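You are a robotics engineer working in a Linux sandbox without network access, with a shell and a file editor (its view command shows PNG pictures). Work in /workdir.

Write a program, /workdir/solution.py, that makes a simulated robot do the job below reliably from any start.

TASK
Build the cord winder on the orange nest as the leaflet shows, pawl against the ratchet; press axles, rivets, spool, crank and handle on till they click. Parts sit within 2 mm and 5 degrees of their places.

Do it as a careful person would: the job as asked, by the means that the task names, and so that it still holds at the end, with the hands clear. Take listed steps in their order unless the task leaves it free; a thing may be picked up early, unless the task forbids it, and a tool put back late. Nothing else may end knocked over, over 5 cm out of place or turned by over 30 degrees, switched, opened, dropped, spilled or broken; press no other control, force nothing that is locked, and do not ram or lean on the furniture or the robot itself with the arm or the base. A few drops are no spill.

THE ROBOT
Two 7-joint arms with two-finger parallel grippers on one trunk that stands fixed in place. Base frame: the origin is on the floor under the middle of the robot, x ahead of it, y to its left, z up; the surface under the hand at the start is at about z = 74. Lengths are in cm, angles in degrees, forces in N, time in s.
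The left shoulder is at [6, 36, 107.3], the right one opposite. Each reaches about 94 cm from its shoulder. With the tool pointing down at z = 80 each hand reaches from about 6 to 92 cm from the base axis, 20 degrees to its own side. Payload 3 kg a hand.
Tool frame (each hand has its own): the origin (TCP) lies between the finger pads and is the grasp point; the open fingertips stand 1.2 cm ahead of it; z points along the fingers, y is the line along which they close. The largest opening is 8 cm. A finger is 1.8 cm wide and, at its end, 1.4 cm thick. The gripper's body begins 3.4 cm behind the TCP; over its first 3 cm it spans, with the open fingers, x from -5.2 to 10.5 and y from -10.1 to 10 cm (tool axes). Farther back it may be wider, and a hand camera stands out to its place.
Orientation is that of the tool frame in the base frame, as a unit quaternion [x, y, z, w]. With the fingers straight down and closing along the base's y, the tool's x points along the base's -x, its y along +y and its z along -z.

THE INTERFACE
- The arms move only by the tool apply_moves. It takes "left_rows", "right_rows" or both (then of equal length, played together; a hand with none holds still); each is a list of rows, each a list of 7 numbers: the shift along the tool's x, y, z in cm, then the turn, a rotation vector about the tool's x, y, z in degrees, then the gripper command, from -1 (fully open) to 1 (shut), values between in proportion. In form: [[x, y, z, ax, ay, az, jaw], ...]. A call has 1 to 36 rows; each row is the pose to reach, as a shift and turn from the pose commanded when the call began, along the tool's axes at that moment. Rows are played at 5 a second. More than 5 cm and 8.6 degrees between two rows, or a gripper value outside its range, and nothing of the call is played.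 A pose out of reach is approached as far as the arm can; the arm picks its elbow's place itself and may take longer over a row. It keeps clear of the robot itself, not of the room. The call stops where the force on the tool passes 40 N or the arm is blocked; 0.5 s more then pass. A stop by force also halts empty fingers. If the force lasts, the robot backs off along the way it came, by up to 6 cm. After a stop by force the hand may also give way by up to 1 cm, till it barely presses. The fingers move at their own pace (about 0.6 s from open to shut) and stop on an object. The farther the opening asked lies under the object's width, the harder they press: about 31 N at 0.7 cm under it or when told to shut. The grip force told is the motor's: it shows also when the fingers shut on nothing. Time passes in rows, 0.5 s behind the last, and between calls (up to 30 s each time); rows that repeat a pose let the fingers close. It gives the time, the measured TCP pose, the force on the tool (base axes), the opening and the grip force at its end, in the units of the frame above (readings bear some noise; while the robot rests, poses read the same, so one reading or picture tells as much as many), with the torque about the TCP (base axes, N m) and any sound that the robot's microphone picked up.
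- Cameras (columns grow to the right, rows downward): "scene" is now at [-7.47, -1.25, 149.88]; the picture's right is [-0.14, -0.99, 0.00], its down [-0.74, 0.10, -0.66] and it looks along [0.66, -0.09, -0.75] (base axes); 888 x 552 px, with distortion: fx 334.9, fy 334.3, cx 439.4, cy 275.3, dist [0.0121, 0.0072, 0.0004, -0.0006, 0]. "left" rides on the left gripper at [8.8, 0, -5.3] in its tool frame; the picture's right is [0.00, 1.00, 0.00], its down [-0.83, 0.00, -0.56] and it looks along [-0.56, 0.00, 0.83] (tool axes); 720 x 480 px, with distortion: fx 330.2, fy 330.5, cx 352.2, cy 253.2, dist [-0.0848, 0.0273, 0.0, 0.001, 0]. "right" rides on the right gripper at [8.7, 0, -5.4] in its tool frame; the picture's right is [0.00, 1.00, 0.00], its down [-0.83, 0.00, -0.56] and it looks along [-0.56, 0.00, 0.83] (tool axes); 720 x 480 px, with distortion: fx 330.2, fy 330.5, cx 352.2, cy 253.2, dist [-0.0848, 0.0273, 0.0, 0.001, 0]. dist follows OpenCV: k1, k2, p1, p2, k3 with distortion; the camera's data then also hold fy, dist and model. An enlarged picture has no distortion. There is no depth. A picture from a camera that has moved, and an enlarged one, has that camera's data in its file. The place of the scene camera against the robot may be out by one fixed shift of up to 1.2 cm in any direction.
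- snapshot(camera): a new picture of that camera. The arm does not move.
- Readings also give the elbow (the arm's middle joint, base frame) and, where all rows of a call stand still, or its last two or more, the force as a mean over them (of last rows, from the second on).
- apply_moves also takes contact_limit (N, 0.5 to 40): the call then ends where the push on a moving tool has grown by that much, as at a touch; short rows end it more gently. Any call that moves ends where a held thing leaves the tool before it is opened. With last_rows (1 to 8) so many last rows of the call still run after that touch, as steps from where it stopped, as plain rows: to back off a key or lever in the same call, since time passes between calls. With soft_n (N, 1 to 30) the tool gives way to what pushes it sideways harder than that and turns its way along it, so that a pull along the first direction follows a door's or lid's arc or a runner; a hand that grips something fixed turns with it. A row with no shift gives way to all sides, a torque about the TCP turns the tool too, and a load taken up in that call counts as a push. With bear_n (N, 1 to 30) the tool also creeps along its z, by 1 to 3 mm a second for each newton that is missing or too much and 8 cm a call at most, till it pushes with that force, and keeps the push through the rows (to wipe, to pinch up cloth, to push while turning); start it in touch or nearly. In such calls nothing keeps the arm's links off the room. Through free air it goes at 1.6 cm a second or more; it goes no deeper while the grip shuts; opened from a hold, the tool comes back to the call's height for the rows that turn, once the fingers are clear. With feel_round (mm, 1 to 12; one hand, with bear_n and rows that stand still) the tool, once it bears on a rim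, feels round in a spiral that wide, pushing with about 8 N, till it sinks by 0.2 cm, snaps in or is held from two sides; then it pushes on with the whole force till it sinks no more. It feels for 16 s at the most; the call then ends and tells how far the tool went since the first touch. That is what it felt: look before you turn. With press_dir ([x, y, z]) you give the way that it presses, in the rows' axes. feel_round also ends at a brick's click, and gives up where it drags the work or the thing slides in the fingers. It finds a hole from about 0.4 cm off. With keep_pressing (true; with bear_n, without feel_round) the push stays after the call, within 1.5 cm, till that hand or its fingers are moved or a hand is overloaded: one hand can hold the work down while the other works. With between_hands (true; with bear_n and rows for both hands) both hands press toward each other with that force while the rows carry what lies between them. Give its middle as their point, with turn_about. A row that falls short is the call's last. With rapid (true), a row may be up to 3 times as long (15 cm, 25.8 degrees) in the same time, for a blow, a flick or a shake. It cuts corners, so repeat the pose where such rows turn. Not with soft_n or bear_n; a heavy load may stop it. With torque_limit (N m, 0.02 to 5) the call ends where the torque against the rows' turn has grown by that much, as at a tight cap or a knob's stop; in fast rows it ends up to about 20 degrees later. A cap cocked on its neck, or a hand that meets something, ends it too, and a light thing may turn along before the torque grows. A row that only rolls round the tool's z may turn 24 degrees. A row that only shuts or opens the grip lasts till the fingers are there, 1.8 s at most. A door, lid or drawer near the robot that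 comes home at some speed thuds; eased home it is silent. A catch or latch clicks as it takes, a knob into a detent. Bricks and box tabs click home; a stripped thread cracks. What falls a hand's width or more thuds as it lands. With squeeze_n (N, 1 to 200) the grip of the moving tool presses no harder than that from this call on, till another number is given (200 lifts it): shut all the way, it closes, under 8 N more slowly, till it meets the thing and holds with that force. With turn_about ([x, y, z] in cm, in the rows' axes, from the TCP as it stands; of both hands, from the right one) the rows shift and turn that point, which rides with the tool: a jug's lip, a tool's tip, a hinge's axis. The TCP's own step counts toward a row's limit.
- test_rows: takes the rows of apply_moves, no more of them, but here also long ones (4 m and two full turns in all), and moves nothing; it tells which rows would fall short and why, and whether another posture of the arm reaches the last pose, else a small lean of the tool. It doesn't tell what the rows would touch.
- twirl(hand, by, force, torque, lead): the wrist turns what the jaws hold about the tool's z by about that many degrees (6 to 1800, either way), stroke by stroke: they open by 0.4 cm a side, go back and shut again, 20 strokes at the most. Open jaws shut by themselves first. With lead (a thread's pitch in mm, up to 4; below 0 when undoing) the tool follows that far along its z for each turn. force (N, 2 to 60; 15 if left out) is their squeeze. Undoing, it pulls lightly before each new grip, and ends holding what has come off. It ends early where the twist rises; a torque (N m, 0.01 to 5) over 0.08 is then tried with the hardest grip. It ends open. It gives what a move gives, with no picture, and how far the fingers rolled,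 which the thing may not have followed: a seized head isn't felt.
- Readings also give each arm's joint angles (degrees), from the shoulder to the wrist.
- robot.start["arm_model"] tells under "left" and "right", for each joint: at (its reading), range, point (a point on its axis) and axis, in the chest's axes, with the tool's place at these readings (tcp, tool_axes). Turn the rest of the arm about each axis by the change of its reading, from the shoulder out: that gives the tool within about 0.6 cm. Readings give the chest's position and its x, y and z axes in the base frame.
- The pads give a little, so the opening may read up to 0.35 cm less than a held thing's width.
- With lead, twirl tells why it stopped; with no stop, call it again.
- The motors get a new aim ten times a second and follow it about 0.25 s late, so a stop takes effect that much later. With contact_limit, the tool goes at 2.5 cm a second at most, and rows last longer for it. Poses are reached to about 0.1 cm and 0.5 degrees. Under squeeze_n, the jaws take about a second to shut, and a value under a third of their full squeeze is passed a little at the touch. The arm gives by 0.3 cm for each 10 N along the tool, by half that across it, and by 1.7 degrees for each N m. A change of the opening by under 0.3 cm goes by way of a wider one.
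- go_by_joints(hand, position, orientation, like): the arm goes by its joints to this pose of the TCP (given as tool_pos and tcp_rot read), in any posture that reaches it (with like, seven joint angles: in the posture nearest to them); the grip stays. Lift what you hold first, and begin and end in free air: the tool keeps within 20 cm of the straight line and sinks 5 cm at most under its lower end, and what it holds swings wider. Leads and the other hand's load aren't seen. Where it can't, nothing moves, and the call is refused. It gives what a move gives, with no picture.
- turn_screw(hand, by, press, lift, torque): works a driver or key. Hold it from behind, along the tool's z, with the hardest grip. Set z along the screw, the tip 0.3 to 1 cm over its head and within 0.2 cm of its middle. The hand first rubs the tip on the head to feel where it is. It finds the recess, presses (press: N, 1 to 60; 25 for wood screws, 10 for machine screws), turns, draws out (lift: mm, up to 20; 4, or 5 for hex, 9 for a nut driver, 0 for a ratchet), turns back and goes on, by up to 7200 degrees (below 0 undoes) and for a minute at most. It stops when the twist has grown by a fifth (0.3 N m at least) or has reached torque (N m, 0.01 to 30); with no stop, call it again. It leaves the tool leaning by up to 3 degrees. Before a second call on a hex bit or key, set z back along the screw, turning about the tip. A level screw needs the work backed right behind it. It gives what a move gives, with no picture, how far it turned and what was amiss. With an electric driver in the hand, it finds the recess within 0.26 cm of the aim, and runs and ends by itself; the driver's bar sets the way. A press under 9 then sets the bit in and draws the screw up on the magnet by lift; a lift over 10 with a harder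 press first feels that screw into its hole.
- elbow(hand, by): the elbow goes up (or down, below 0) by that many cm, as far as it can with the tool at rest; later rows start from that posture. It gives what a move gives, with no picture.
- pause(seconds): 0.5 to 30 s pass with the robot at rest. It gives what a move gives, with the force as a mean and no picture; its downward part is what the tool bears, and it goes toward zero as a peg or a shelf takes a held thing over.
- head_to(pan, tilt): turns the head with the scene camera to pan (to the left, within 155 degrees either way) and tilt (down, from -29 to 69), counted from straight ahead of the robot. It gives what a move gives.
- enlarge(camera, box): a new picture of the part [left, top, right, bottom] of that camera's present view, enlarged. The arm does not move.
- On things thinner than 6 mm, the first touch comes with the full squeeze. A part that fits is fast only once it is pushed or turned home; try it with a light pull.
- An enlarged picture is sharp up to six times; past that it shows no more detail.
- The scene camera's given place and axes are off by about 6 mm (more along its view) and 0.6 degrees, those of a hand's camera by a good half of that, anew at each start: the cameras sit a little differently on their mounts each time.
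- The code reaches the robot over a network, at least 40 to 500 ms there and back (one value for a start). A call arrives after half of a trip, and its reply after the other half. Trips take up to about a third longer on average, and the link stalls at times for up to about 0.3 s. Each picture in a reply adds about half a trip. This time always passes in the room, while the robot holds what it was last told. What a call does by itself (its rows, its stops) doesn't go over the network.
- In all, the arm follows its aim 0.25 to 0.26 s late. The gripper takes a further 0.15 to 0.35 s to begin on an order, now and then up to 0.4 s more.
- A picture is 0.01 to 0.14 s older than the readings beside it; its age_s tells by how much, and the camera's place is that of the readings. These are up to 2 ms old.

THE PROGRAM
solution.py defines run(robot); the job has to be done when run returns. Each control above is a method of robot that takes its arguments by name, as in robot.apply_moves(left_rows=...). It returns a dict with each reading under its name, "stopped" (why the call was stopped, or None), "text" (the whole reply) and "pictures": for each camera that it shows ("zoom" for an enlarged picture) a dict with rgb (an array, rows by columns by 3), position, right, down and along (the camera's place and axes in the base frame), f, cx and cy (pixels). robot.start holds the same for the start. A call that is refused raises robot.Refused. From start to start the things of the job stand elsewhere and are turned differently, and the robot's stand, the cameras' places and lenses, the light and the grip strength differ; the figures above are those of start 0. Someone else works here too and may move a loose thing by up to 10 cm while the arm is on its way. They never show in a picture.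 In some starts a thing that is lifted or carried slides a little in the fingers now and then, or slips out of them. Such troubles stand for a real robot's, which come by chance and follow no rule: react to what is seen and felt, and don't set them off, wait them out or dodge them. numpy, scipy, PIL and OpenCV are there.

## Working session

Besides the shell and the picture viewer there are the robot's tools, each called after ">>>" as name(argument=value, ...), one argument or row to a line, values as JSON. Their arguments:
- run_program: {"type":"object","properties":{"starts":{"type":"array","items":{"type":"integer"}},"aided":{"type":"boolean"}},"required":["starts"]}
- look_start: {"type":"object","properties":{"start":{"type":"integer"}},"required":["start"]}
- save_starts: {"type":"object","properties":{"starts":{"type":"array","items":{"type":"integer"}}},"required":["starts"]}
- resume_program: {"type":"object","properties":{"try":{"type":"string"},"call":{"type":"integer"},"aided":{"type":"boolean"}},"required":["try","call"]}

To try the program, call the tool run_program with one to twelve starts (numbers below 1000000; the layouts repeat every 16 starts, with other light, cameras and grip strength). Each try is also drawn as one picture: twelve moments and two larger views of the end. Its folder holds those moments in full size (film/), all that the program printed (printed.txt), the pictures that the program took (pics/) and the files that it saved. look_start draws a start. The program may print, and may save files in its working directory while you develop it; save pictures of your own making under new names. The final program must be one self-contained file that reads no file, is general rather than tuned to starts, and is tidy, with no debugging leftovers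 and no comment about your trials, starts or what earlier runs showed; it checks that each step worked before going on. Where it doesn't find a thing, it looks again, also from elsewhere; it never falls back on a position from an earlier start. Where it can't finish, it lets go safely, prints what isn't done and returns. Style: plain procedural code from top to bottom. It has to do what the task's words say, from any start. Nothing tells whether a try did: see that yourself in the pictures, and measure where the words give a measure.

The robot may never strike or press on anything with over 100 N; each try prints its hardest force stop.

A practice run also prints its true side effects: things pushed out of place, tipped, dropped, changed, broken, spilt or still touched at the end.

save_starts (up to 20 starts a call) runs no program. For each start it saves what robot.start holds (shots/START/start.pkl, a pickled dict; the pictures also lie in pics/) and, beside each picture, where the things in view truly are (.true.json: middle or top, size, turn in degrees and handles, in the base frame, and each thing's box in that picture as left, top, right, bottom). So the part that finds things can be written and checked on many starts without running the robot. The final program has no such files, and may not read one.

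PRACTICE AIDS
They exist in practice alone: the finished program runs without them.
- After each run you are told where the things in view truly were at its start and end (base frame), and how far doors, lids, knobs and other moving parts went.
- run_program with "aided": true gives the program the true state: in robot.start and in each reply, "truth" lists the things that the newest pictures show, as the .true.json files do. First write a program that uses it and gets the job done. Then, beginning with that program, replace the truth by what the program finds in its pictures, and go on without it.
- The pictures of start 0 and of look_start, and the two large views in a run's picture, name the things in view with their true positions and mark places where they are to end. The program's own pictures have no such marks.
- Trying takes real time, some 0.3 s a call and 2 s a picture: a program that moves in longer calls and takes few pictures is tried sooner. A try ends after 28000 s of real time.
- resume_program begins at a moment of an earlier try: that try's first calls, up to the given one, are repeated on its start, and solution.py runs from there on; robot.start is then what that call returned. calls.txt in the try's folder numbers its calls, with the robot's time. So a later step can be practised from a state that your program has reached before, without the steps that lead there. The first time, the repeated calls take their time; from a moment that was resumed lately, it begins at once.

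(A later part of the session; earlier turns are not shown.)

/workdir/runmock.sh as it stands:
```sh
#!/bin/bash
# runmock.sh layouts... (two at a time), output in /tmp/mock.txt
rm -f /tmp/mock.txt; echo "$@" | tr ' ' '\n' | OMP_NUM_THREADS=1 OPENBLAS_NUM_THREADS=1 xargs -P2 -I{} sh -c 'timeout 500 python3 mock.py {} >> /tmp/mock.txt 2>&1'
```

```bash
cd /workdir && cat src/10_base.py src/15_shapes.py
```

```text
"""Builds the cord winder on the orange nest in the order of the leaflet."""
from functools import cache, lru_cache, partial
from itertools import product

import cv2
import numpy as np
from scipy import ndimage
from scipy.optimize import least_squares, linear_sum_assignment
from scipy.spatial import ConvexHull, cKDTree
from scipy.spatial.transform import Rotation

SIDE = {"left": 1, "right": -1}
OTHER = {"left": "right", "right": "left"}
PLATE = 1.2
TIP = 1.2
SCREWS = np.array([[x, y, 0.1] for x in (-9.2, 9.2) for y in (-4.0, 4.0)])

W = {}


class Trouble(Exception):
    """A step that did not work."""


# ---------------------------------------------------------------- frames

def unit(v):
    return np.asarray(v, float) / np.linalg.norm(v)


def turn(vector):
    """The 4 x 4 frame of a rotation vector in degrees."""
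    T = np.eye(4)
    T[:3, :3] = cv2.Rodrigues(np.radians(np.asarray(vector, float)))[0]
    return T


def shift(*vector):
    T = np.eye(4)
    T[:3, 3] = np.ravel(vector)
    return T


def spin(degrees):
    return turn([0, 0, degrees])


def inverse(T):
    out = np.eye(4)
    out[:3, :3] = T[:3, :3].T
    out[:3, 3] = -T[:3, :3].T @ T[:3, 3]
    return out


def apply(T, points):
    """Points moved by a frame, or by each of a stack of frames."""
    return np.asarray(points, float) @ T[..., :3, :3].swapaxes(-1, -2) + (T[:, None, :3, 3] if T.ndim > 2 else T[:3, 3])


def rotation_of(T):
    return Rotation.from_matrix(T[:3, :3]).as_rotvec(degrees=True)


def angle_between(a, b):
    return np.degrees(np.arccos(np.clip(unit(a) @ unit(b), -1, 1)))


def swing(a, b):
    """The shortest turn that takes direction a to direction b."""
    axis = np.cross(a, b)
    if np.linalg.norm(axis) < 1e-9:
        axis = np.cross(a, [0.6, 0.8, 0.01])
    return turn(unit(axis) * angle_between(a, b))


def heading(T):
    return np.degrees(np.arctan2(T[1, 0], T[0, 0]))


def wrap(angle, period=360.0):
    return (angle + period / 2) % period - period / 2


def blend(A, B, share):
    """The frame that lies that share of the way from A to B."""
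    T = A @ turn(rotation_of(inverse(A) @ B) * share)
    T[:3, 3] = A[:3, 3] + (B[:3, 3] - A[:3, 3]) * share
    return T


UP = np.array([0.0, 0.0, 1.0])
DOWN = turn([0, 180, 0])
LENS = shift(8.67, 0, -5.3) @ turn([0, -34.2, 0]) @ spin(90)


# ---------------------------------------------------------------- moving

def tool_frame(position, yaw=0.0, pitch=0.0):
    """The tool pointing down, pitched away from its camera's side and then turned."""
    return shift(position) @ spin(yaw) @ turn([0, -pitch, 0]) @ DOWN


def tool(hand):
    """The measured pose of a tool."""
    T = shift(W["reply"][hand + "_tool_pos"])
    T[:3, :3] = Rotation.from_quat(W["reply"][hand + "_tcp_rot"]).as_matrix()
    return T


def arm_frames(hand, joints):
    """The tool's pose at some joint angles, and how each joint moves it."""
    model = W["arm"][hand]
    T, lines = shift(W["chest"]), []
    for angle, at, point, axis in zip(joints, model["at"], model["point"], model["axis"]):
        lines.append((apply(T, point), T[:3, :3] @ axis))
        step = turn(unit(axis) * (angle - at))
        step[:3, 3] = point - step[:3, :3] @ point
        T = T @ step
    end = shift(model["tcp"])
    end[:3, :3] = np.transpose(model["tool_axes"])
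    T = T @ end
    points, axes = np.array(lines).transpose(1, 0, 2)
    return T, np.c_[np.radians(np.cross(axes, T[:3, 3] - points)), axes * 0.3].T


def bearings(hand, T):
    """The direction of the wrist from the shoulder and about the wrist's roll, for tool poses."""
    away, R = T[..., :3, 3] - 20.7 * T[..., :3, 2] - W["shoulder"][hand], T @ DOWN
    azimuth = np.degrees(np.arctan2(away[..., 1], away[..., 0]))
    twist = np.degrees(np.arctan2(R[..., 1, 0] - R[..., 0, 1], R[..., 0, 0] + R[..., 1, 1]))
    return azimuth, -45 + wrap(SIDE[hand] * (twist - azimuth) + 45)


def posture(hand, T, margin=8.0):
    """Joint angles with the elbow up that reach a tool pose, or None."""
    azimuth, roll = bearings(hand, T)
    liked = np.array([-SIDE[hand] * azimuth, 20, 0, 105, 0, 55, roll])
    weights = 1 / np.array([1, 0.1, 2, 0.1, 0.6, 0.1, 0.1])
    joints = liked.copy()
    for count in range(40):
        here, slopes = arm_frames(hand, joints)
        miss = np.r_[T[:3, 3] - here[:3, 3], rotation_of(T @ inverse(here)) * 0.3]
        if count > 5 and np.linalg.norm(miss) < 0.02:
            low, high = np.transpose(W["arm"][hand]["range"])
            joints[6] = -45 + wrap(joints[6] + 45)
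            return joints if (joints > low + margin).all() and (joints < high - margin).all() else None
        pull = (liked - joints) * 0.5 * (count < 8)
        solve = (slopes * weights).T @ np.linalg.inv((slopes * weights) @ slopes.T + 1e-4 * np.eye(6))
        step = pull + solve @ (miss - slopes @ pull)
        joints += step * min(1, 25 / np.abs(step).max())
    return None


def reach_left(hand, T):
    """How much reach an arm has left at tool poses, in cm."""
    flange = T[..., :3, 3] - 20.7 * T[..., :3, 2] - W["shoulder"][hand]
    along = (flange * T[..., :3, 2]).sum(-1)
    return 71.9 - np.hypot(along, np.sqrt((flange ** 2).sum(-1) - along ** 2) - 8.8)


def reachable(hand, T, spare=0.6):
    return reach_left(hand, T) > spare and posture(hand, T) is not None


def held(hand):
    return next((part for part in W["parts"] if part.get("hand") == hand), None)


def width_of(hand):
    return W["reply"][hand + "_grip_width"]


def take_note(reply):
    """Keeps the readings of a reply, counts clicks, and breaks off where a part has left the fingers."""
    W["reply"] = reply
    W["clicks"] += any(sound in reply.get("heard", "") for sound in ("snap", "click"))
    if reply["stopped"]:
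        W["aim"] = {hand: tool(hand) for hand in SIDE}
    for hand in SIDE:
        part = held(hand)
        if part and width_of(hand) < 0.15:
            del part["hand"]
            part["pose"] = None
            raise Trouble(f"the {part['kind']} slipped out of the fingers")


def play(hand, poses, jaws=None, **options):
    """Plays tool poses as rows and keeps track of the commanded pose."""
    if jaws is None:
        jaws = [W["opening"][hand]] * len(poses)
    for first in range(0, len(poses), 36):
        rows = []
        for T, opening in zip(poses[first:first + 36], jaws[first:first + 36]):
            step = inverse(W["aim"][hand]) @ T
            rows.append([float(v) for v in (*step[:3, 3], *rotation_of(step), np.clip(1 - opening / 4, -1, 1))])
        reply = W["robot"].apply_moves(**{hand + "_rows": rows}, **options)
        log("play", hand, len(rows), options, reply[hand + "_tool_pos"], "miss", np.round(reply[hand + "_tool_pos"] - T[:3, 3], 2), "F", reply[hand + "_force"], "w", reply[hand + "_grip_width"], reply["stopped"] or "", extra(reply))  #DBG
        W["aim"][hand], W["opening"][hand] = T, opening
        take_note(reply)
        miss = inverse(T) @ tool(hand)
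        if np.linalg.norm(miss[:3, 3]) > 0.9 or np.linalg.norm(rotation_of(miss)) > 1.2 or "bear_n" in options:
            W["aim"][hand] = tool(hand)
        if reply["stopped"]:
            break
    return reply


def line(A, B, step):
    """Poses from A to B in a straight line."""
    count = np.ceil(max(np.linalg.norm(B[:3, 3] - A[:3, 3]) / step, np.linalg.norm(rotation_of(inverse(A) @ B)) / 8, 1))
    return [blend(A, B, share) for share in np.arange(1, count + 1) / count]


def move(hand, *stations, step=4.5, rest=0, **options):
    """Moves a tool through the given poses in straight lines."""
    poses = [W["aim"][hand]]
    for T in stations:
        poses += line(poses[-1], T, step)
    return play(hand, poses[1:] + [poses[-1]] * rest, **options)


def halfway(hand, start, end):
    """The posture halfway along the straight line between two, and whether the way by the joints strays from it."""
    A, B, middle = (arm_frames(hand, joints)[0] for joints in (start, end, (start + end) / 2))
    between = (A[:3, 3] + B[:3, 3]) / 2
    strays = middle[2, 3] < min(A[2, 3], B[2, 3]) - 1 or np.linalg.norm(middle[:3, 3] - between) > 6
    middle[:3, 3] = between
    return posture(hand, middle, 3), strays


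def route(hand, start, end, depth=2):
    """The postures by way of which the tool keeps near the straight line."""
    middle, strays = halfway(hand, start, end)
    if middle is None or not strays or depth == 0:
        return [end]
    return route(hand, start, middle, depth - 1) + route(hand, middle, end, depth - 1)


def joints_of(hand):
    return np.array(W["reply"][hand + "_joint angles"])


def take_posture(hand, joints, T, depth=3):
    """Takes a tool to a pose by the joints, in halves where the robot refuses the whole way."""
    try:
        reply = W["robot"].go_by_joints(hand=hand, position=T[:3, 3].tolist(), like=joints.tolist(),
                                        orientation=Rotation.from_matrix(T[:3, :3]).as_quat().tolist())
    except W["robot"].Refused as refusal:
        log("REFUSED", hand, np.round(joints_of(hand)), np.round(joints), np.round(T[:3, 3], 1), depth, refusal)  #DBG
        middle = halfway(hand, joints_of(hand), joints)[0]
        if middle is None or depth == 0:
            raise Trouble("the arm finds no way to a pose") from refusal
        take_posture(hand, middle, arm_frames(hand, middle)[0], depth - 1)
        return take_posture(hand, joints, T, depth - 1)
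    log("travel", hand, reply[hand + "_tool_pos"], "miss", np.round(reply[hand + "_tool_pos"] - T[:3, 3], 2), np.int32(reply[hand + "_joint angles"]), "w", reply[hand + "_grip_width"], reply["stopped"] or "", extra(reply))  #DBG
    W["aim"][hand] = T
    take_note(reply)
    if reply["stopped"]:
        raise Trouble("the arm was stopped on its way")


def travel(hand, T):
    """Takes a tool through free air by the joints, which also puts the elbow back on top."""
    end = posture(hand, T, 3)
    if end is None:
        raise Trouble("a pose is out of reach")
    for joints in route(hand, joints_of(hand), end)[:-1]:
        take_posture(hand, joints, arm_frames(hand, joints)[0])
    take_posture(hand, end, T)


def wait(seconds=0.5):
    take_note(W["robot"].pause(seconds=seconds))


def park(hand, by=travel):
    """Takes a hand out of the way, to its own side."""
    home = tool_frame([44, 38 * SIDE[hand], W["table"] + 30])
    if np.linalg.norm(W["aim"][hand][:3, 3] - home[:3, 3]) > 2:
        by(hand, home)


# ---------------------------------------------------------------- cameras

def project(view, points):
    local = apply(inverse(view["T"]), points)
    return local[..., :2] / np.maximum(local[..., 2:], 0.1) * view["f"] + view["centre"]


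def rays(view, pixels):
    flat = (np.asarray(pixels, float) - view["centre"]) / view["f"]
    return np.concatenate([flat, np.ones_like(flat[..., :1])], -1) @ view["T"][:3, :3].T


def on_plane(view, pixels, z):
    ray = rays(view, pixels)
    return view["T"][:3, 3] + ray * (z - view["T"][2, 3]) / ray[..., 2:]


def sample(image, pixels, border=cv2.BORDER_REPLICATE):
    """The image at the given pixels, for an array of pixels of any shape."""
    pixels = np.asarray(pixels, np.float32)
    flat = pixels.reshape(-1, 2)
    padded = np.zeros((len(flat) // 1024 + 1) * 1024 * 2, np.float32)
    padded[:flat.size] = flat.ravel()
    out = cv2.remap(image, padded.reshape(-1, 1024, 2), None, cv2.INTER_LINEAR, borderMode=border)
    return out.reshape(-1, *image.shape[2:])[:len(flat)].reshape(*pixels.shape[:-1], *image.shape[2:])


def in_picture(view, pixels, margin=0):
    height, width = view["rgb"].shape[:2]
    return ((pixels >= margin) & (pixels <= np.array([width - 1, height - 1]) - margin)).all(-1)


def correct(view):
    """Puts the calibration of its camera into a picture's pose."""
    camera = W["camera"][view["camera"]]
    view["T"] = shift(camera["shift"]) @ view["given"] @ camera["error"]
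    return view


def shoot(camera, point=None, radius=None):
    """An undistorted picture of the whole view, or of the surroundings of a point."""
    picture = W["camera"][camera]
    height, width = picture["size"]
    box = [0, 0, width, height]
    if point is not None:
        lens = tool(camera) @ W["camera"][camera]["lens"] @ W["camera"][camera]["error"]
        local = apply(inverse(lens), point)
        flat = local[:2] / local[2]
        middle = flat * (1 + picture["bend"] * (flat @ flat)) * picture["f"] + picture["centre"]
        half = np.clip(radius * picture["f"] * np.linalg.norm(local) / local[2] ** 2, height / 12, height / 2)
        half = half * np.array([width / height, 1])
        middle = np.clip(middle, half, [width, height] - half)
        box = [int(round(v)) for v in (*(middle - half), *(middle + half))]
    zoom = W["robot"].enlarge(camera=camera, box=box)["pictures"]["zoom"]
    given = shift(zoom["position"])
    given[:3, :3] = Rotation.from_matrix(np.c_[zoom["right"], zoom["down"], zoom["along"]]).as_matrix()
    view = {"camera": camera, "given": given, "rgb": zoom["rgb"], "f": zoom["f"],
            "centre": np.array([zoom["cx"], zoom["cy"]])}
    if camera in SIDE:
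        view["tcp"] = tool(camera)[:3, 3]
        view["hands"] = [(tool(hand), width_of(hand)) for hand in (camera, OTHER[camera])]
    keep(view)  #DBG
    return correct(view)


def viewpoint(point, distance, yaw, pitch=0.0, off_axis=0.0):
    """The tool pose whose camera sees a point from that distance, so many degrees over the picture's middle."""
    T = tool_frame([0, 0, 0], yaw, pitch)
    seen = distance * np.array([0, -np.sin(np.radians(off_axis)), np.cos(np.radians(off_axis))])
    return shift(point - apply(T @ LENS, seen)) @ T


def look(hand, T, point=None, radius=None):
    """Takes a picture from a tool pose."""
    travel(hand, T)
    wait()
    return shoot(hand, point, radius)


def top_view(view, frame, half, cell):
    """The picture as it falls on the x-y plane of a frame, rows along y and columns along x."""
    xs, ys = (np.arange(-h, h + cell / 2, cell) for h in half)
    points = np.stack([*np.meshgrid(xs, ys), np.zeros((len(ys), len(xs)))], -1)
    pixels = project(view, apply(frame, points))
    return sample(view["rgb"], pixels), in_picture(view, pixels), points


def begin(robot):
    cv2.setNumThreads(1)
    W.clear()
    W.update(robot=robot, reply=robot.start, table=74.0, parts=[], clicks=0, searches=0)
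    W.update(chest=np.array(robot.start["chest position"]), arm=robot.start["arm_model"])
    W["shoulder"] = {hand: W["chest"] + W["arm"][hand]["point"][0] for hand in SIDE}
    W["aim"] = {hand: tool(hand) for hand in SIDE}
    W["opening"] = {hand: 8.0 for hand in SIDE}
    W["camera"] = {name: {"shift": np.zeros(3), "lens": LENS, "error": np.eye(4), "size": picture["rgb"].shape[:2],
                          "f": picture["f"], "centre": [picture["cx"], picture["cy"]], "bend": picture["dist"][0],
                          "white": np.ones(3)}
                   for name, picture in robot.start["pictures"].items()}
    W["robot"] = Counted(robot)  #DBG


# ---------------------------------------------------------------- shapes, as lists of convex pieces

def lathe(*profile, at=(0, 0), sides=32):
    """A convex round piece from (radius, height) pairs."""
    angles = np.arange(sides) * 2 * np.pi / sides
    return np.vstack([np.c_[at[0] + r * np.cos(angles), at[1] + r * np.sin(angles), np.full(sides, z)]
                      for r, z in profile])


def rod(radius, low, high, at=(0, 0), sides=32):
    return lathe((radius, low), (radius, high), at=at, sides=sides)


def prism(corners, low, high):
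    return np.array([[x, y, z] for z in (low, high) for x, y in corners], float)


def block(xs, ys, zs):
    return np.array([[x, y, z] for x in xs for y in ys for z in zs], float)


def teeth(count, phase, tooth):
    return [apply(spin(phase + 360 * k / count), tooth) for k in range(count)]


def cog(pitch_radius, low, high):
    flank = [(-0.2, 0.11), (0, 0.1), (0.13, 0.04)]
    return np.vstack([prism([(pitch_radius + r, side * w) for r, w in flank for side in (-1, 1)], low + 0.1, high - 0.1),
                      prism([(pitch_radius - 0.2, 0), (pitch_radius + 0.11, 0)], low, high)])


def shell(high):
    """The outline of the case and of its cover."""
    return np.vstack([rod(r, 0, high, (side * (8 - r), end * (2.9 - r)), 16)
                      for side, r in ((-1, 1.1), (1, 0.3)) for end in (-1, 1)])


def skin(pieces, spacing):
    """Points spread over the faces of convex pieces."""
    points = []
    for piece in pieces:
        for a, b, c in piece[ConvexHull(piece).simplices]:
            count = int(np.ceil(max(map(np.linalg.norm, (b - a, c - a, c - b))) / spacing * 1.3))
            i, j = np.tril_indices(count + 1)
            points.append(a + np.outer(i - j, b - a) / count + np.outer(j, c - a) / count)
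    points = np.vstack(points)
    return points[np.unique(np.floor(points / spacing * 1.5), axis=0, return_index=True)[1]]


BOSSES = [(-4.4, 0), (-1.23, 0), (1.81, 0), (4.6, -0.8)]
POSTS = [(-7, 1.9), (7, 1.9), (-7, -1.9), (7, -1.9)]
HOLES = [(at, 0.75 - 0.4 * (k % 2)) for k, at in enumerate(BOSSES)] + [(at, 0.27) for at in POSTS]
CRANK_PIN = (0, -2.9)
SHAFT = lathe((0.7, 0.6), (0.7, 3.6), (0.62, 3.7))
SHAPE = {
    "case": [shell(1.0), rod(0.17, 0.2, 1.75, (4.65, 1.15), 8)] + [rod(0.5, 0.2, 3.4, at) for at in POSTS],
    "cover": [shell(2.7)],
    "axle": [lathe((0.21, 0), (0.3, 0.12), (0.3, 3.27), (0.2, 3.42), sides=16), rod(0.55, 0.7, 0.85)],
    "rivet": [lathe((0.14, 0), (0.22, 0.1), (0.22, 1.0), sides=16), lathe((0.64, 1.0), (0.64, 1.75), (0.48, 1.9))],
    "blue": [lathe((2.2, 0), (2.3, 0.1), (2.3, 0.5), (2.2, 0.6)), SHAFT],
    "yellow": [rod(1.7, 0, 0.6), rod(1.13, 0.6, 1.28), SHAFT],
    "green": [rod(0.98, 0.03, 0.7), lathe((1.9, 0.7), (2.0, 0.8), (2.0, 1.2), (1.9, 1.3))],
    "pawl": [rod(0.65, 0, 1.3), np.vstack([rod(0.46, 0.03, 0.56), rod(0.22, 0.03, 0.56, (-0.93, 2.07), 12)]),
             prism([(-1.43, 1.68), (-1.43, 1.73), (-1.1, 2.0), (-1.0, 1.7)], 0.03, 0.56)],
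    "spacer": [rod(0.6, 0, 0.8)],
    "crank": [rod(1.08, 0, 1.58), np.vstack([rod(1.08, 1.12, 1.58), rod(0.64, 1.12, 1.58, CRANK_PIN)]),
              lathe((0.28, 1.58), (0.28, 2.55), (0.17, 2.8), at=CRANK_PIN, sides=16)],
    "spool": [rod(1.0, 0, 0.1), rod(2.2, 0.1, 0.3), rod(2.07, 0.3, 2.2), rod(2.2, 2.2, 2.4)],
    "handle": [lathe((0.9, 0), (0.9, 2.1), (0.8, 2.27), (0.62, 2.39))],
}
TOOTHED = {
    "blue": [rod(2.06, 0, 0.6), SHAFT] + teeth(30, 0, cog(2.25, 0, 0.6)),
    "green": [rod(1.76, 0.7, 1.3), SHAPE["green"][0]] + teeth(26, 0, cog(1.95, 0.7, 1.3)),
    "yellow": [rod(1.45, 0, 0.6), *SHAPE["yellow"][1:]]
    + teeth(16, -2, prism([(1.8, -0.06), (1.79, 0.0), (1.34, 0.55), (1.4, -0.05)], 0, 0.6)),
}
PITCH = {"blue": 360 / 30, "green": 360 / 26, "yellow": 360 / 16}
COUNT = {"case": 1, "spool": 1, "blue": 1, "green": 1, "yellow": 1, "handle": 1, "spacer": 2, "cover": 1,
         "crank": 1, "pawl": 1, "rivet": 4, "axle": 4}
COLOUR = {"blue": "blue", "green": "green", "yellow": "yellow", "spacer": "yellow", "handle": "red", "spool": "spool",
          "case": "plain", "axle": "steel", "rivet": "plain", "pawl": "plain", "crank": "plain", "cover": "clear"}
MIDDLE = {kind: np.array(point, float) for kind, point in {
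    "case": (0, 0, 0.7), "cover": (0, 0, 1.35), "axle": (0, 0, 1.55), "rivet": (0, 0, 1.3), "blue": (0, 0, 0.9),
    "yellow": (0, 0, 1.15), "green": (0, 0, 0.85), "pawl": (-0.22, 0.45, 0.5), "spacer": (0, 0, 0.4),
    "crank": (0, -0.7, 1.05), "spool": (0, 0, 1.25), "handle": (0, 0, 1.2)}.items()}
SIZE = {kind: np.linalg.norm(np.vstack(SHAPE[kind]) - MIDDLE[kind], axis=1).max() for kind in SHAPE}
SKIN = {kind: skin(SHAPE[kind], 0.15 + 0.012 * SIZE[kind]) for kind in SHAPE}
SKIN["case"][(abs(SKIN["case"] - [0, 0, 1]) < [7.5, 2.6, 0.01]).all(1), 2] = 0.2
SKIN["case"] = np.vstack([SKIN["case"], skin([rod(0.62, 0.2, 1.0, at, 16) for at in BOSSES], 0.2)])
HEIGHT = {kind: np.vstack(SHAPE[kind])[:, 2].max() for kind in SHAPE}
BORE = {"spool": 0.7, "handle": 0.3}
ROUND = set(SHAPE) - {"case", "cover", "pawl", "crank"}
SLIM = ("axle", "rivet", "spacer", "handle")

# The bench's fixture, in the frame of the nest.
NEST = block((-10, 10), (-4.8, 4.8), (-PLATE, 0))
TRAYS = [block(xs, (-6, 11), (-PLATE, 0)) for xs in ((-31.5, -13.5), (13.5, 31.5))]
OTHER_KIT = [block((-70, -35.9), (-7, 12.9), (-PLATE, 0.55)), block((-70, -37.6), (-5, 12), (0, 3.3)),
             block((-70, -52), (12, 20), (-PLATE, 2.6)), block((-70, -53), (-1, 3), (0, 7.5))]
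PINS = [lathe((0.4, 0), (0.4, 0.35), (0.1, 0.85), at=at, sides=12)
        for at in ((-8, 3), (-8, -3), (6, 3.35), (6, -3.35), (8.45, 0))] \
    + [rod(0.26, 0, 0.42, (-28.8 + 4.2 * k, 2.5), 12) for k in range(4)] \
    + [rod(0.26, 0, 0.8, at, 12) for at in ((16.8, 6.6), (18.1, -2), (26.6, -2))] \
    + [rod(0.62, 0, 0.7, at, 12) for at in ((22.5, 7.05), (28.2, 7.8))]
MARKS = [rod(0.33, 0, 0.08, at[:2], 12) for at in SCREWS] \
    + [rod(0.33, 0, 0.08, (side * x, y), 12) for side in (-1, 1) for x in (14.3, 30.7) for y in (-5.2, 10.2)] \
    + [rod(0.36, 0, 0, (-28.8 + 4.2 * k, y), 12) for k in range(4) for y in (-3, 8)]
LEAFLET_LEAN = 27
OTHER_LEAFLET = shift(-67.5, 24, -PLATE) @ turn([-LEAFLET_LEAN, 0, 0])

# The gripper, in the frame of the tool: one finger with its pad at y = 0, and the body.
PAD = np.array([(side * (0.45 + 0.45 * np.cos(a)), TIP - 0.45 + 0.45 * np.sin(a))
                for side in (-1, 1) for a in np.radians([0, 22, 45, 68, 90])] + [(-0.9, -0.9), (0.9, -0.9)])
FINGER = [np.array([(x, y, z) for x, z in PAD for y in (0, 1.42)]), block((-1.05, 1.05), (0.3, 2.1), (-1.7, -0.9)),
          block((-1.05, 1.05), (0.6, 2.7), (-3.4, -1.7))]
BODY = [block((-2.2, 2.2), (-10.1, 10.1), (-6.4, -3.4)), block((-3.3, 3.3), (-10.4, 10.4), (-13, -6.4)),
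        block((-5.2, 0), (-1.7, 1.7), (-8, -3.4)), block((5.5, 10.5), (-2.2, 2.2), (-9, -3.4)),
        block((0, 7), (-1.2, 1.2), (-11, -6)), block((-5.5, 5.5), (-8, 8), (-26, -13))]
FINGER_SKIN = np.vstack([[(x, y, z) for x, z in np.vstack([PAD, [(x, z) for x in (-0.9, 0.9) for z in (-0.35, 0.2)],
                                                           [(-0.15, TIP), (0.15, TIP)]]) for y in np.linspace(0, 1.42, 6)],
                         skin(FINGER[1:], 1.1)])
BODY_SKIN = np.vstack(BODY + [skin(BODY[:-1], 2.2), skin(BODY[-1:], 5)])


def fingers(points, opening):
    return [(points + [0, opening / 2, 0]) * [1, side, 1] for side in (-1, 1)]


def gripper_skin(opening):
    return np.vstack(fingers(FINGER_SKIN, opening) + [BODY_SKIN])


def middle_of(part):
    return apply(part["pose"], MIDDLE[part["kind"]])


def tilt_of(pose):
    return angle_between(pose[:3, 2], UP)
```

```bash
cd /workdir && (timeout 575 ./runmock.sh 6 8 10 11 12 13 14 15; cat /tmp/mock.txt | tail -40)
```

```text
6 94s 883 yellow:r0.4 down0.0 case:r1.2 down0.1 case:r1.1 | axle:r0.5 | axle:l5.4/12 HANDOVER axle 2.29 | axle:r1.7/15 | axle:l0.7 | blue:r0.9 | yellow:r0.9 | pawl:l2.2 | green:r1.2 | spacer:l2.2 | spacer:l3.5/15 | DRAG cover 4.5 cover:r0.8 | rivet:l2.0 | rivet:r2.7/15 | rivet:l2.0 | rivet:l2.1 | crank:r1.2 | spool:r0.7 | handle:l0.6 |
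8 95s 917 blue:r0.4 down0.0 case:l1.3 down0.0 case:r1.1 | axle:l0.5 | axle:r13.7/9 HANDOVER axle inf down13.0 axle:r0.5 | axle:l3.3/6 HANDOVER axle 0.99 | axle:l1.1/15 | blue:r0.9 | yellow:r1.0 | pawl:l2.2 | green:r1.6/15 | spacer:r2.3 | spacer:l2.4 | cover:r3.5/15 | rivet:l2.0 | rivet:r1.5 | rivet:l1.7 | rivet:l1.7 | crank:r1.2 | spool:r0.7 | handle:r0.9 |
11 94s 904 case:l1.7/15 down0.2 case:r1.1 | axle:r4.3/4 HANDOVER axle 1.35 | axle:l3.9/6 HANDOVER axle 1.28 | axle:r0.5 | axle:l1.0/15 | blue:r0.6 | yellow:r1.0 | pawl:l1.5/15 down0.3 pawl:r2.1/15 | green:r1.1 | spacer:l2.3 | spacer:l4.4/30 | cover:r1.9/15 | rivet:r1.6 | rivet:r1.7 | rivet:l1.6 | rivet:l2.4/15 | crank:r1.2 | spool:r1.0/15 | handle:l0.7 |
10 122s 1014 spacer:l1.5 down0.2 yellow:r0.5 down0.0 green:l2.0/11 down0.5 case:l1.5 down0.3 case:r1.1 | axle:l0.5 | axle:l0.5 | axle:r0.5 | axle:l0.5 | blue:r1.0/15 | yellow:r0.9 | pawl:r2.2 | green:l1.2 | spacer:l2.2 | spacer:r2.1 | cover:r3.1/30 | rivet:l1.5 | rivet:l3.5/4 HANDOVER rivet 2.25 | rivet:l14.0/1 HANDOVER rivet inf down13.0 rivet:l3.9 HANDOVER rivet 2.39 | rivet:l1.8 | crank:l1.2 | spool:r0.5 | handle:l0.8 |
12 96s 893 green:r1.5/15 down0.2 case:l1.2 down0.0 case:r1.1 | axle:l0.5 | axle:l0.5 | axle:l0.4 | axle:l0.5 | blue:r1.0 | yellow:r1.3/13 | pawl:l2.3 | green:l1.2 | spacer:l2.8/15 | spacer:l2.1 | cover:l2.0/15 | rivet:l1.6 | rivet:l1.5 | rivet:l1.5 | rivet:l3.6/38 down0.9 rivet:r1.5 | crank:r1.7 | spool:r0.5 | handle:l0.6 |
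13 107s 985 green:r1.3 down0.0 spool:l0.6 down0.1 case:l2.5/15 down1.1 case:r1.1 | axle:r0.7 | axle:r1.1/15 | axle:l0.6 | axle:l0.7 | blue:l1.0 | yellow:r1.0 | pawl:r2.1/15 | green:r1.2 | spacer:l2.2 | spacer:l15.9 HANDOVER spacer inf down13.1 spacer:r3.4/21 down2.0 spacer:r2.1 | DRAG cover 4.0 cover:r1.7/15 | rivet:l2.4 | rivet:r2.4/15 | rivet:r1.6 | rivet:l1.7 | crank:r1.3 | spool:r0.5 | handle:l0.7 |
14 95s 912 blue:l0.4 down0.0 handle:r0.5 down0.0 case:l1.2 down0.0 case:l1.1 | axle:l0.5 | axle:l0.4 | axle:l4.0/6 HANDOVER axle 1.34 | axle:l0.5 | blue:l0.9 | yellow:r0.9 | pawl:l2.2 | green:l1.2 | spacer:l2.1 | spacer:l2.3 | cover:r0.9/15 | rivet:l1.5 | rivet:l2.2/15 | rivet:l1.6 | rivet:l3.9/15 | crank:r1.9/15 | spool:r0.8 | handle:l0.6 |
15 100s 882 case:l1.2 down0.1 case:l1.1 | axle:l0.5 | axle:l0.4 | axle:l0.5 | axle:l1.0/15 | blue:r1.0 | yellow:r0.9 | pawl:l2.1/15 | green:r1.2 | spacer:l16.4 HANDOVER spacer inf down13.0 spacer:r3.4/21 down2.0 spacer:l2.1 | spacer:l2.2 | DRAG cover 2.0 cover:r2.5/15 | rivet:l1.5 | rivet:r1.5 | rivet:l1.5 | rivet:l1.5 | crank:r1.2 | spool:r0.6 | handle:l0.6 |
```

```bash
cd /workdir && cat src/50_grips.py
```

```text
# ---------------------------------------------------------------- ways to hold a part

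# Where the pads can bear on each part: the place of an upright line, the width there, the line's ends, the yaws.
ANY = range(0, 360, 15)
LEANS = [*range(-180, 180, 15), *(side * lean for side in (-1, 1) for lean in (22, 38, 52, 69, 111, 128))]
SECTIONS = {
    "case": [((x, 0), 5.8, 0, 0.95, (0, 180)) for x in (-3, 0, 3)] + [(at, 1.0, 1.2, 3.3, ANY) for at in POSTS],
    "cover": [((x, 0), 5.8, 0, 2.7, (0, 180)) for x in (-6, -3, 0, 3, 6)],
    "axle": [((0, 0), 0.6, 0.9, 3.25, ANY), ((0, 0), 1.1, 0.7, 0.85, ANY)],
    "rivet": [((0, 0), 1.28, 1.0, 1.75, ANY), ((0, 0), 0.44, 0.1, 1.0, ANY)],
    "blue": [((0, 0), 1.4, 0.6, 3.6, ANY), ((0, 0), 4.76, 0.15, 0.45, ANY)],
    "yellow": [((0, 0), 1.4, 1.3, 3.6, ANY), ((0, 0), 3.56, 0.15, 0.45, ANY)],
    "green": [((0, 0), 4.18, 0.75, 1.25, ANY), ((0, 0), 2.08, 0.05, 0.7, ANY)],
    "pawl": [((0, 0), 1.3, 0, 1.3, (*ANY, 23, 35.2, 203, 215.2))],
    "spacer": [((0, 0), 1.2, 0, 0.8, ANY)],
    "crank": [((0, 0), 2.16, 0, 1.6, (*ANY, 9, -9, 171, 189)), ((0, -1.25), 4.66, 1.1, 1.6, (0, 8, -8, 180, 188, 172)),
              (CRANK_PIN, 0.56, 1.9, 2.6, ANY)],
    "spool": [((0, 0), 4.4, 1.2, 2.4, ANY)],
    "handle": [((0, 0), 1.8, 0, 2.1, ANY)],
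}
DEPTHS = (0.3, 0.75, 0.95)
ASIDES = (0, -0.3, 0.3, -0.55, 0.55)
TURN_STEP = {"blue": PITCH["blue"], "green": PITCH["green"], "yellow": 180, "case": 360, "cover": 360, "pawl": 360, "crank": 360}
TOPPLES_AT = {"axle": 0, "rivet": 0, "spacer": 40, "crank": 30, "pawl": 38, "handle": 20, "case": 20, "cover": 20}


def spins(angles):
    return np.array([spin(angle) for angle in angles])


def inside_pad(x, z):
    """How far points lie within the outline of a pad."""
    return 0.45 - np.hypot(np.maximum(abs(x) - 0.45, 0), np.maximum(abs(z - 0.15) - 0.6, 0))


@lru_cache(2)
def grips_of(kind):
    """The ways to hold a part; "G" holds poses of the tool in the frame of the part, one for each yaw."""
    grips, depths = [], DEPTHS + (0.15, 0.45, 0.6, 0.85) * int(SIZE[kind] < 2.2)
    for at, width, low, high, yaws in SECTIONS[kind]:
        axis, round_it = np.outer(np.linspace(low, high, 20), UP), shift(*at, 0) @ spins(yaws)
        main = np.hypot(*at) < (4 if width > 5 else 1)
        for lean in LEANS if SIZE[kind] < 5 else range(-45, 46, 15):
            offsets = [(aside, 0.75) for aside in ASIDES] if lean % 180 == 0 else [(0, depth) for depth in depths]
            for aside, depth in offsets:
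                for height in np.arange(low - 1.3, high + 1.3, 0.1 if lean % 90 == 0 or high - low < 1.5 else 0.2):
                    G = tool_frame([0, 0, height], 0, lean) @ shift(aside, 0, -depth)
                    x, _, z = apply(inverse(G), axis).T
                    length = np.clip(inside_pad(x, z) / 0.4, 0, 1).mean() * (high - low)
                    if length > min(0.17, 0.8 * (high - low)):
                        cost = 0.5 / min(length, 1.4) + 0.1 * np.hypot(*at) + 0.05 * abs(z.mean() - 0.3) + 0.2 * abs(x.mean())
                        cost = min(cost, 1.8 + cost / 9) + 1.2 * (length < min(0.25, 0.8 * (high - low))) + 4 * abs(aside)
                        firm = main and length > 0.3 and depth in DEPTHS and lean % 15 == 0 and aside == 0
                        grips.append({"G": round_it @ G, "width": width, "firm": firm, "cost": cost})
    for yaw, roll, depth, aside in product((-90, 90), (84, 90, 96), (0.75, 0.85, 0.95), ASIDES) if kind in SLIM else ():
        G = shift(0, 0, HEIGHT[kind] / 2) @ turn([0, roll, 0]) @ tool_frame([0, aside, depth], yaw)
        grips.append({"G": spins(ANY) @ G, "width": HEIGHT[kind] + 0.04, "cost": 2 + depth + 4 * abs(aside), "firm": False})
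    return grips


def fits_hand(kind, grip):
    """For each yaw of a grip, whether only the pads touch the part."""
    if "fits" not in grip:
        frames = np.linalg.inv(grip["G"][:1] if kind in ROUND else grip["G"])
        x, y, z = apply(frames, SKIN[kind][::1 + len(SKIN[kind]) // 2500]).transpose(2, 0, 1)
        beyond = abs(y) - grip["width"] / 2
        pads = (inside_pad(x, np.maximum(z, 0)) > -0.13) & (beyond > 0.04 + 0.26 * (z < -1)) & (beyond < 3)
        grip["fits"] = np.broadcast_to(~pads.any(1) & (z.min(1) > -3.1), len(grip["G"]))
    return grip["fits"]


def lean_cost(T):
    """The cost of tool poses for leaning; no hand comes in flatter than 50 degrees."""
    return np.where(T[..., 2, 2] < -0.64, (np.degrees(np.arccos(np.clip(-T[..., 2, 2], -1, 1))) / 40) ** 2, np.inf)


def arm_cost(hand, T):
    """The cost of tool poses for a long reach and for a wrist wound far round."""
    spare, roll = np.minimum(reach_left(hand, T), reach_left(hand, shift(0, 0, 5) @ T)), abs(bearings(hand, T)[1] + 45)
    possible = (spare > 0.8) & (roll < 152) & ((T[..., 1, 3] - W["nest"][1, 3]) * SIDE[hand] > -20)
    return np.where(possible, 0.8 / np.maximum(spare, 0.1) + 0.3 * (roll / 150) ** 4, np.inf)


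def room_cost(T, openings, room):
    """The cost of a stack of tool poses for leaving the gripper little room."""
    cost = np.full(len(T), np.inf)
    own = np.vstack([side for opening in openings for side in fingers(FINGER_SKIN, opening)])
    body = headroom(apply(T, BODY_SKIN), room[0.8])
    left = np.flatnonzero(body > 0.22)
    left = left[headroom(apply(T[left] @ shift(0, 0, -1.5), own), room[0.1]) > 0.1]
    points = apply(T[left], own)
    for margin, price in ((0.1, 1.5), (0.2, 0.6), (0.4, 0.15), (0.8, 0)):
        over = headroom(points, room[margin])
        cost[left] = np.where(over > 0.08, np.minimum(cost[left], price + np.maximum(0.2 - over, 0) * 3), cost[left])
    return cost + np.maximum(0.45 - body, 0) * 6


def workable(hand, T):
    """Whether an arm can take a tool pose and draw back from it."""
    return all(posture(hand, pose, 5) is not None for pose in (T, T @ shift(0, 0, -4), shift(0, 0, 6) @ T))


def cheapest(hand, poses, costs, bound=np.inf):
    """The cost and the pose of the cheapest of some tool poses that is workable."""
    for k in np.argsort(costs)[:8]:
        if costs[k] < bound and workable(hand, poses[k]):
            return costs[k], poses[k]
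    return np.inf, None


def pick_costs(part, grip, room):
    """For each hand the cost of taking a part up at each yaw of a grip, and the openings on the way in."""
    T = part["pose"] @ grip["G"]
    arms = {hand: arm_cost(hand, T) + lean_cost(T) for hand in SIDE}
    cost, openings = np.full(len(T), np.inf), np.full(len(T), min(grip["width"] + 1.4, 8))
    left = np.flatnonzero((np.minimum(*arms.values()) < np.inf) & (abs(T[:, 2, 1]) < 0.6))
    if len(left):
        cost[left] = room_cost(T[left], (grip["width"], openings[0]), room)
        left = left[cost[left] > 0.4]
        narrow = room_cost(T[left], (grip["width"], grip["width"] + 0.6), room) + 0.4
        openings[left[narrow < cost[left]]] = grip["width"] + 0.6
        cost[left] = np.minimum(cost[left], narrow)
    if cost.min() < np.inf:
        cost[~fits_hand(part["kind"], grip)] = np.inf
    for tried in part["tried"]:
        offset = inverse(shift(middle_of(part)) @ tried) @ T
        cost += 0.8 * ((np.linalg.norm(offset[:, :3, 3], axis=1) < 0.35) & (abs(offset[:, 1, 1]) > 0.94) & (offset[:, 2, 2] > 0.98))
    return {hand: grip["cost"] + cost + arms[hand] for hand in SIDE}, openings


def seat_costs(T, width, room):
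    """For each hand the cost of a stack of tool poses in which a part is to be seated."""
    cost = room_cost(T, (width, width + 0.7), room) + 1.5 * lean_cost(T)
    return {hand: cost + arm_cost(hand, T) for hand in SIDE}


def best_over_turns(kind, costs):
    """The costs for the yaws of a grip, where the part may be turned on its seat."""
    if kind == "yellow":
        return np.minimum(costs, np.roll(costs, len(costs) // 2))
    return np.full(len(costs), costs.min()) if kind in ROUND else costs


def promising(part, room, further):
    """The grips of a part that leave room for the gripper's corners, with the least that each can cost, the cheapest first."""
    grips = grips_of(part["kind"])
    index = np.repeat(np.arange(len(grips)), [len(grip["G"]) for grip in grips])
    T = part["pose"] @ np.vstack([grip["G"] for grip in grips])
    halves = np.array([grip["width"] / 2 for grip in grips])[index]
    left = np.flatnonzero((T[:, 2, 2] < -0.64) & (abs(T[:, 2, 1]) < 0.6))
    tips = [(x, side * y, z, side) for x, z in PAD[:10] for y in (0, 1.7) for side in (-1, 1)]
    for *point, side in tips + [(*corner, 0) for corner in np.vstack(BODY[:4])]:
        points = T[left, :3] @ np.r_[point, 1] + T[left, :3, 1] * (side * halves[left, None])
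        left = left[points[:, 2] > room[0.1 if side else 0.8][cells(points)] + 0.08]
    leans = np.full(len(grips), np.inf)
    np.minimum.at(leans, index[left], lean_cost(T[left]) + np.minimum(*(arm_cost(hand, T[left]) for hand in SIDE)))
    ranked = [(grip["cost"] + lean + further(grip), grip) for grip, lean in zip(grips, leans) if lean < np.inf]
    return sorted([entry for entry in ranked if entry[0] < np.inf], key=lambda entry: entry[0])


def plan_direct(part, seat, room):
    """The best way to take a part straight to its seat, or None."""
    best = {"cost": 4.5}
    for least, grip in promising(part, room, lambda grip: 1.5 * lean_cost(grip["G"][0]) if grip["firm"] else np.inf):
        if least >= best["cost"]:
            break
        picks, openings = pick_costs(part, grip, room)
        if min(costs.min() for costs in picks.values()) < best["cost"]:
            for hand, costs in seat_costs(seat @ grip["G"], grip["width"], room).items():
                costs = picks[hand] + best_over_turns(part["kind"], costs)
                k = costs.argmin()
                if costs[k] < best["cost"] and workable(hand, part["pose"] @ grip["G"][k]):
                    best = dict(grip, cost=costs[k], hand=hand, G=grip["G"][k], opening=openings[k], direct=True)
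    return best if "hand" in best else None


def free_spots(size, room):
    """The middles of three bare stretches of table that both hands reach, the best first."""
    bare = np.uint8(room[0.1][::3, ::3] < W["table"] + 0.05)
    space = cv2.distanceTransform(bare, cv2.DIST_L2, 3) * 0.3
    x, y = 20 + 0.3 * np.arange(bare.shape[0])[:, None], 0.3 * np.arange(bare.shape[1]) - 75
    nest = W["nest"][:3, 3]
    away = np.hypot(x - nest[0] + 14, y - nest[1] / 2)
    worth = np.minimum(space - size, 4) - 0.06 * away - np.maximum(away - 14, 0) - 9 * (x - size < nest[0] - 30)
    spots = []
    for _ in range(3):
        row, column = np.unravel_index(worth.argmax(), worth.shape)
        spots.append([x[row, 0], y[column], W["table"]])
        worth[np.hypot(x - x[row], y - y[column]) < 5] = -np.inf
    return np.array(spots)


def from_above(kind, G):
    """A grip on the spacer, whose ends are alike, taken as coming from above."""
    return shift(0, 0, HEIGHT[kind]) @ turn([180, 0, 0]) @ G if kind == "spacer" and G[2, 2] > 0 else G


def release_pose(kind, G, width):
    """The cost and the tool pose over the table's origin for letting a part go so that it ends upright, if it can."""
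    G = from_above(kind, G)
    tilts = np.arange(0, angle_between(G[:3, 2], -UP) + 4, 3.3)
    poses = np.tile(np.eye(4), (len(tilts), 1, 1))
    axis = unit(np.cross(G[:3, 2], -UP) + 1e-9 * G[:3, 1])
    poses[:, :3, :3] = Rotation.from_rotvec(np.outer(tilts, axis), degrees=True).as_matrix()
    lowest, tips, body = (apply(poses, points)[..., 2].min(1) for points in (
        np.vstack(SHAPE[kind]), apply(G, np.vstack(fingers(np.vstack(FINGER), width + 1))), apply(G, np.vstack(BODY))))
    fall = np.maximum(lowest - np.minimum(tips - 0.12, body - 0.5), 0)
    upright = (tilts <= TOPPLES_AT.get(kind, 10)) & (fall < (0.01 if kind in ("axle", "rivet") else 0.4))
    costs = lean_cost(poses @ G) + np.minimum(tilts, 45) / 40 + 4 * fall + 12 * ~upright
    k = costs.argmin()
    return costs[k], shift(-apply(poses[k], MIDDLE[kind]) * [1, 1, 0] + (fall - lowest)[k] * UP) @ poses[k] @ G


def release_costs(part, G, width, room, spots):
    """The tool poses for letting a part go at some spots, and their costs for each hand; the same way twice costs more."""
    kind = part["kind"]
    cost, T = release_pose(kind, G, width)
    T = np.vstack([shift(spot) @ spins(ANY) @ T for spot in spots])
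    poses, topples = T @ inverse(G), cost > 12
    under = cells(apply(poses, SKIN[kind][::9]))
    cost = cost + np.repeat(0.4 * np.arange(3) + (np.linalg.norm((spots - middle_of(part))[:, :2], axis=1) < 2.5), len(ANY))
    cost += 0.6 * (room[0.8][under].max(1) > W["table"] + 0.1)
    if topples:
        beyond = room[1.5][cells(apply(poses, np.outer(np.arange(3, 12), UP)))]
        cost += 2 * (beyond > W["table"] + 0.3).mean(1) + 0.2 * np.cos(np.radians([*ANY] * 3) + 2.4 * part["lifts"])
    elif kind not in ROUND:
        cost += (np.array([wrap(heading(pose) - heading(W["nest"])) for pose in poses]) / 110) ** 2
    cost = np.where(room[0.4][under].max(1) < W["table"] + 0.1, cost + room_cost(T, (width + 1,), room), np.inf)
    return T, {hand: cost + arm_cost(hand, T) for hand in SIDE}


def plan_shifting(part, room, bound):
    """The best way to take a part up and to set it down in a free place, or None."""
    kind, best = part["kind"], {"cost": bound}
    spots = free_spots(SIZE[kind], room)
    for least, grip in promising(part, room, lambda grip: 0):
        if least >= best["cost"]:
            break
        if "release" not in grip:
            grip["release"] = min(release_pose(kind, G, grip["width"])[0] for G in grip["G"][::24 if kind in ROUND else 6])
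        if least + grip["release"] < best["cost"]:
            picks, openings = pick_costs(part, grip, room)
            for hand, costs in picks.items():
                k = costs.argmin()
                if costs[k] + grip["release"] < best["cost"]:
                    poses, releases = release_costs(part, grip["G"][k], grip["width"], room, spots)
                    cost = costs[k] + cheapest(hand, poses, releases[hand], best["cost"] - costs[k])[0]
                    if cost < best["cost"] and workable(hand, part["pose"] @ grip["G"][k]):
                        best = dict(grip, cost=cost, hand=hand, G=grip["G"][k], opening=openings[k])
    return best if "hand" in best else None


# ---------------------------------------------------------------- from one hand to the other

@cache
def side_view_of_gripper():
    """A map of the distance from the gripper in the tool's x-z plane, in cells of 0.5 mm, and its outline."""
    solid = np.zeros((1200, 1200), np.uint8)
    for piece, margin in zip(FINGER + BODY, [0, 0, 0.1] + [0.2] * len(BODY)):
        grown = piece + margin * np.sign(piece - piece.mean(0))
        cv2.fillConvexPoly(solid, cv2.convexHull(np.int32(np.round(grown[:, [0, 2]] * 20 + 600))), 1)
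    edge = (cv2.findContours(solid, cv2.RETR_LIST, cv2.CHAIN_APPROX_NONE)[0][0][:, 0] - 600) / 20
    edge = np.vstack([edge[edge[:, 1] > -1][::3], edge[edge[:, 1] <= -1][::14]])
    return cv2.distanceTransform(1 - solid, cv2.DIST_L2, 5) / 20, np.insert(edge, 1, 0, axis=1)


def taking_grips(kind, seat, room):
    """For each hand, the grips in which it could use a part that it is given: costs, tool poses and widths."""
    rows = {hand: [] for hand in SIDE}
    for grip in grips_of(kind):
        if grip["firm"] and grip["G"][0, 2, 2] < -0.85 and grip["cost"] < 1.6 and fits_hand(kind, grip).any():
            standing = release_pose(kind, grip["G"][0], grip["width"])[0] + 2.5
            for hand, costs in seat_costs(seat @ grip["G"], grip["width"], room).items():
                costs = grip["cost"] + np.minimum(best_over_turns(kind, costs), standing)
                rows[hand] += [(cost, G, grip["width"]) for cost, G, fits in zip(costs, grip["G"], fits_hand(kind, grip)) if fits]
    return {hand: [np.array(column) for column in zip(*rows[hand])] for hand in SIDE}


def second_grip(G, takers, side_view):
    """The cost, tool pose and width of the best grip that leaves room for a gripper at G, with parallel fingers."""
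    (costs, poses, widths), (distance, edge) = takers, side_view
    left = np.flatnonzero(abs(poses[:, :3, 1] @ G[:3, 1]) > 0.988)
    gaps = np.full(len(left), np.inf)
    for own, other in ((0, 0), (0, 3), (3, 0)):
        points = apply(shift(0, 0, own) @ inverse(G) @ poses[left] @ shift(0, 0, -other), edge)
        index = np.clip(np.int32(points * 20 + 600.5), 0, 1199)
        gaps = np.minimum(gaps, distance[index[..., 2], index[..., 0]].min(1))
    costs = np.where(gaps > 0.2, costs[left] + 0.3 / np.clip(gaps, 0.1, 0.8), np.inf)
    return (costs.min(), poses[left[costs.argmin()]], widths[left[costs.argmin()]]) if len(left) else (np.inf, G, 0)


def plan_handover(part, seat, room):
    """The best way to take a part up so that the other hand can take it over, or None."""
    takers, side_view, best = taking_grips(part["kind"], seat, room), side_view_of_gripper(), {"cost": 10}
    floor = min(takers[hand][0].min() for hand in SIDE) + 0.37
    for least, grip in promising(part, room, lambda grip: floor):
        if least >= best["cost"]:
            break
        picks, openings = pick_costs(part, grip, room)
        for hand, costs in picks.items():
            k = costs.argmin()
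            if costs[k] + floor < best["cost"]:
                cost = costs[k] + second_grip(grip["G"][k], takers[OTHER[hand]], side_view)[0]
                if cost < best["cost"] and workable(hand, part["pose"] @ grip["G"][k]):
                    best = dict(grip, cost=cost, hand=hand, G=grip["G"][k], opening=openings[k])
    return best if "hand" in best else None


def meeting_pose(hand, own, other, spot):
    """The pose of a part in which two hands can hold it in the given grips, each from its own side."""
    apart, best = swing(other[:3, 2] - own[:3, 2], [0, SIDE[hand], 0]), (np.inf, None)
    for angle in range(0, 360, 15):
        pose = turn([0, angle, 0]) @ apart
        tools = np.array([pose @ own, pose @ other])
        if tools[:, 2, 2].max() < 0.2 and tools[:, 0, 2].min() > -0.2:
            lowest = apply(tools, gripper_skin(4))[..., 2].min()
            pose = shift(max(spot[0], 48), np.clip(spot[1], -8, 8), spot[2] + max(8 - lowest, 12)) @ pose
            joints = [posture(name, pose @ G @ shift(0, 0, -back), 14) for name, G in ((hand, own), (OTHER[hand], other))
                      for back in (0, 7)]
            if all(entry is not None for entry in joints):
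                strain = sum(((entry[4] / 90) ** 2 + ((entry[6] + 45) / 120) ** 2) for entry in joints)
                best = min(best, (strain + pose[2, 3] / 5, pose), key=lambda entry: entry[0])
    if best[1] is None:
        raise Trouble("the hands cannot meet")
    return best[1]
```

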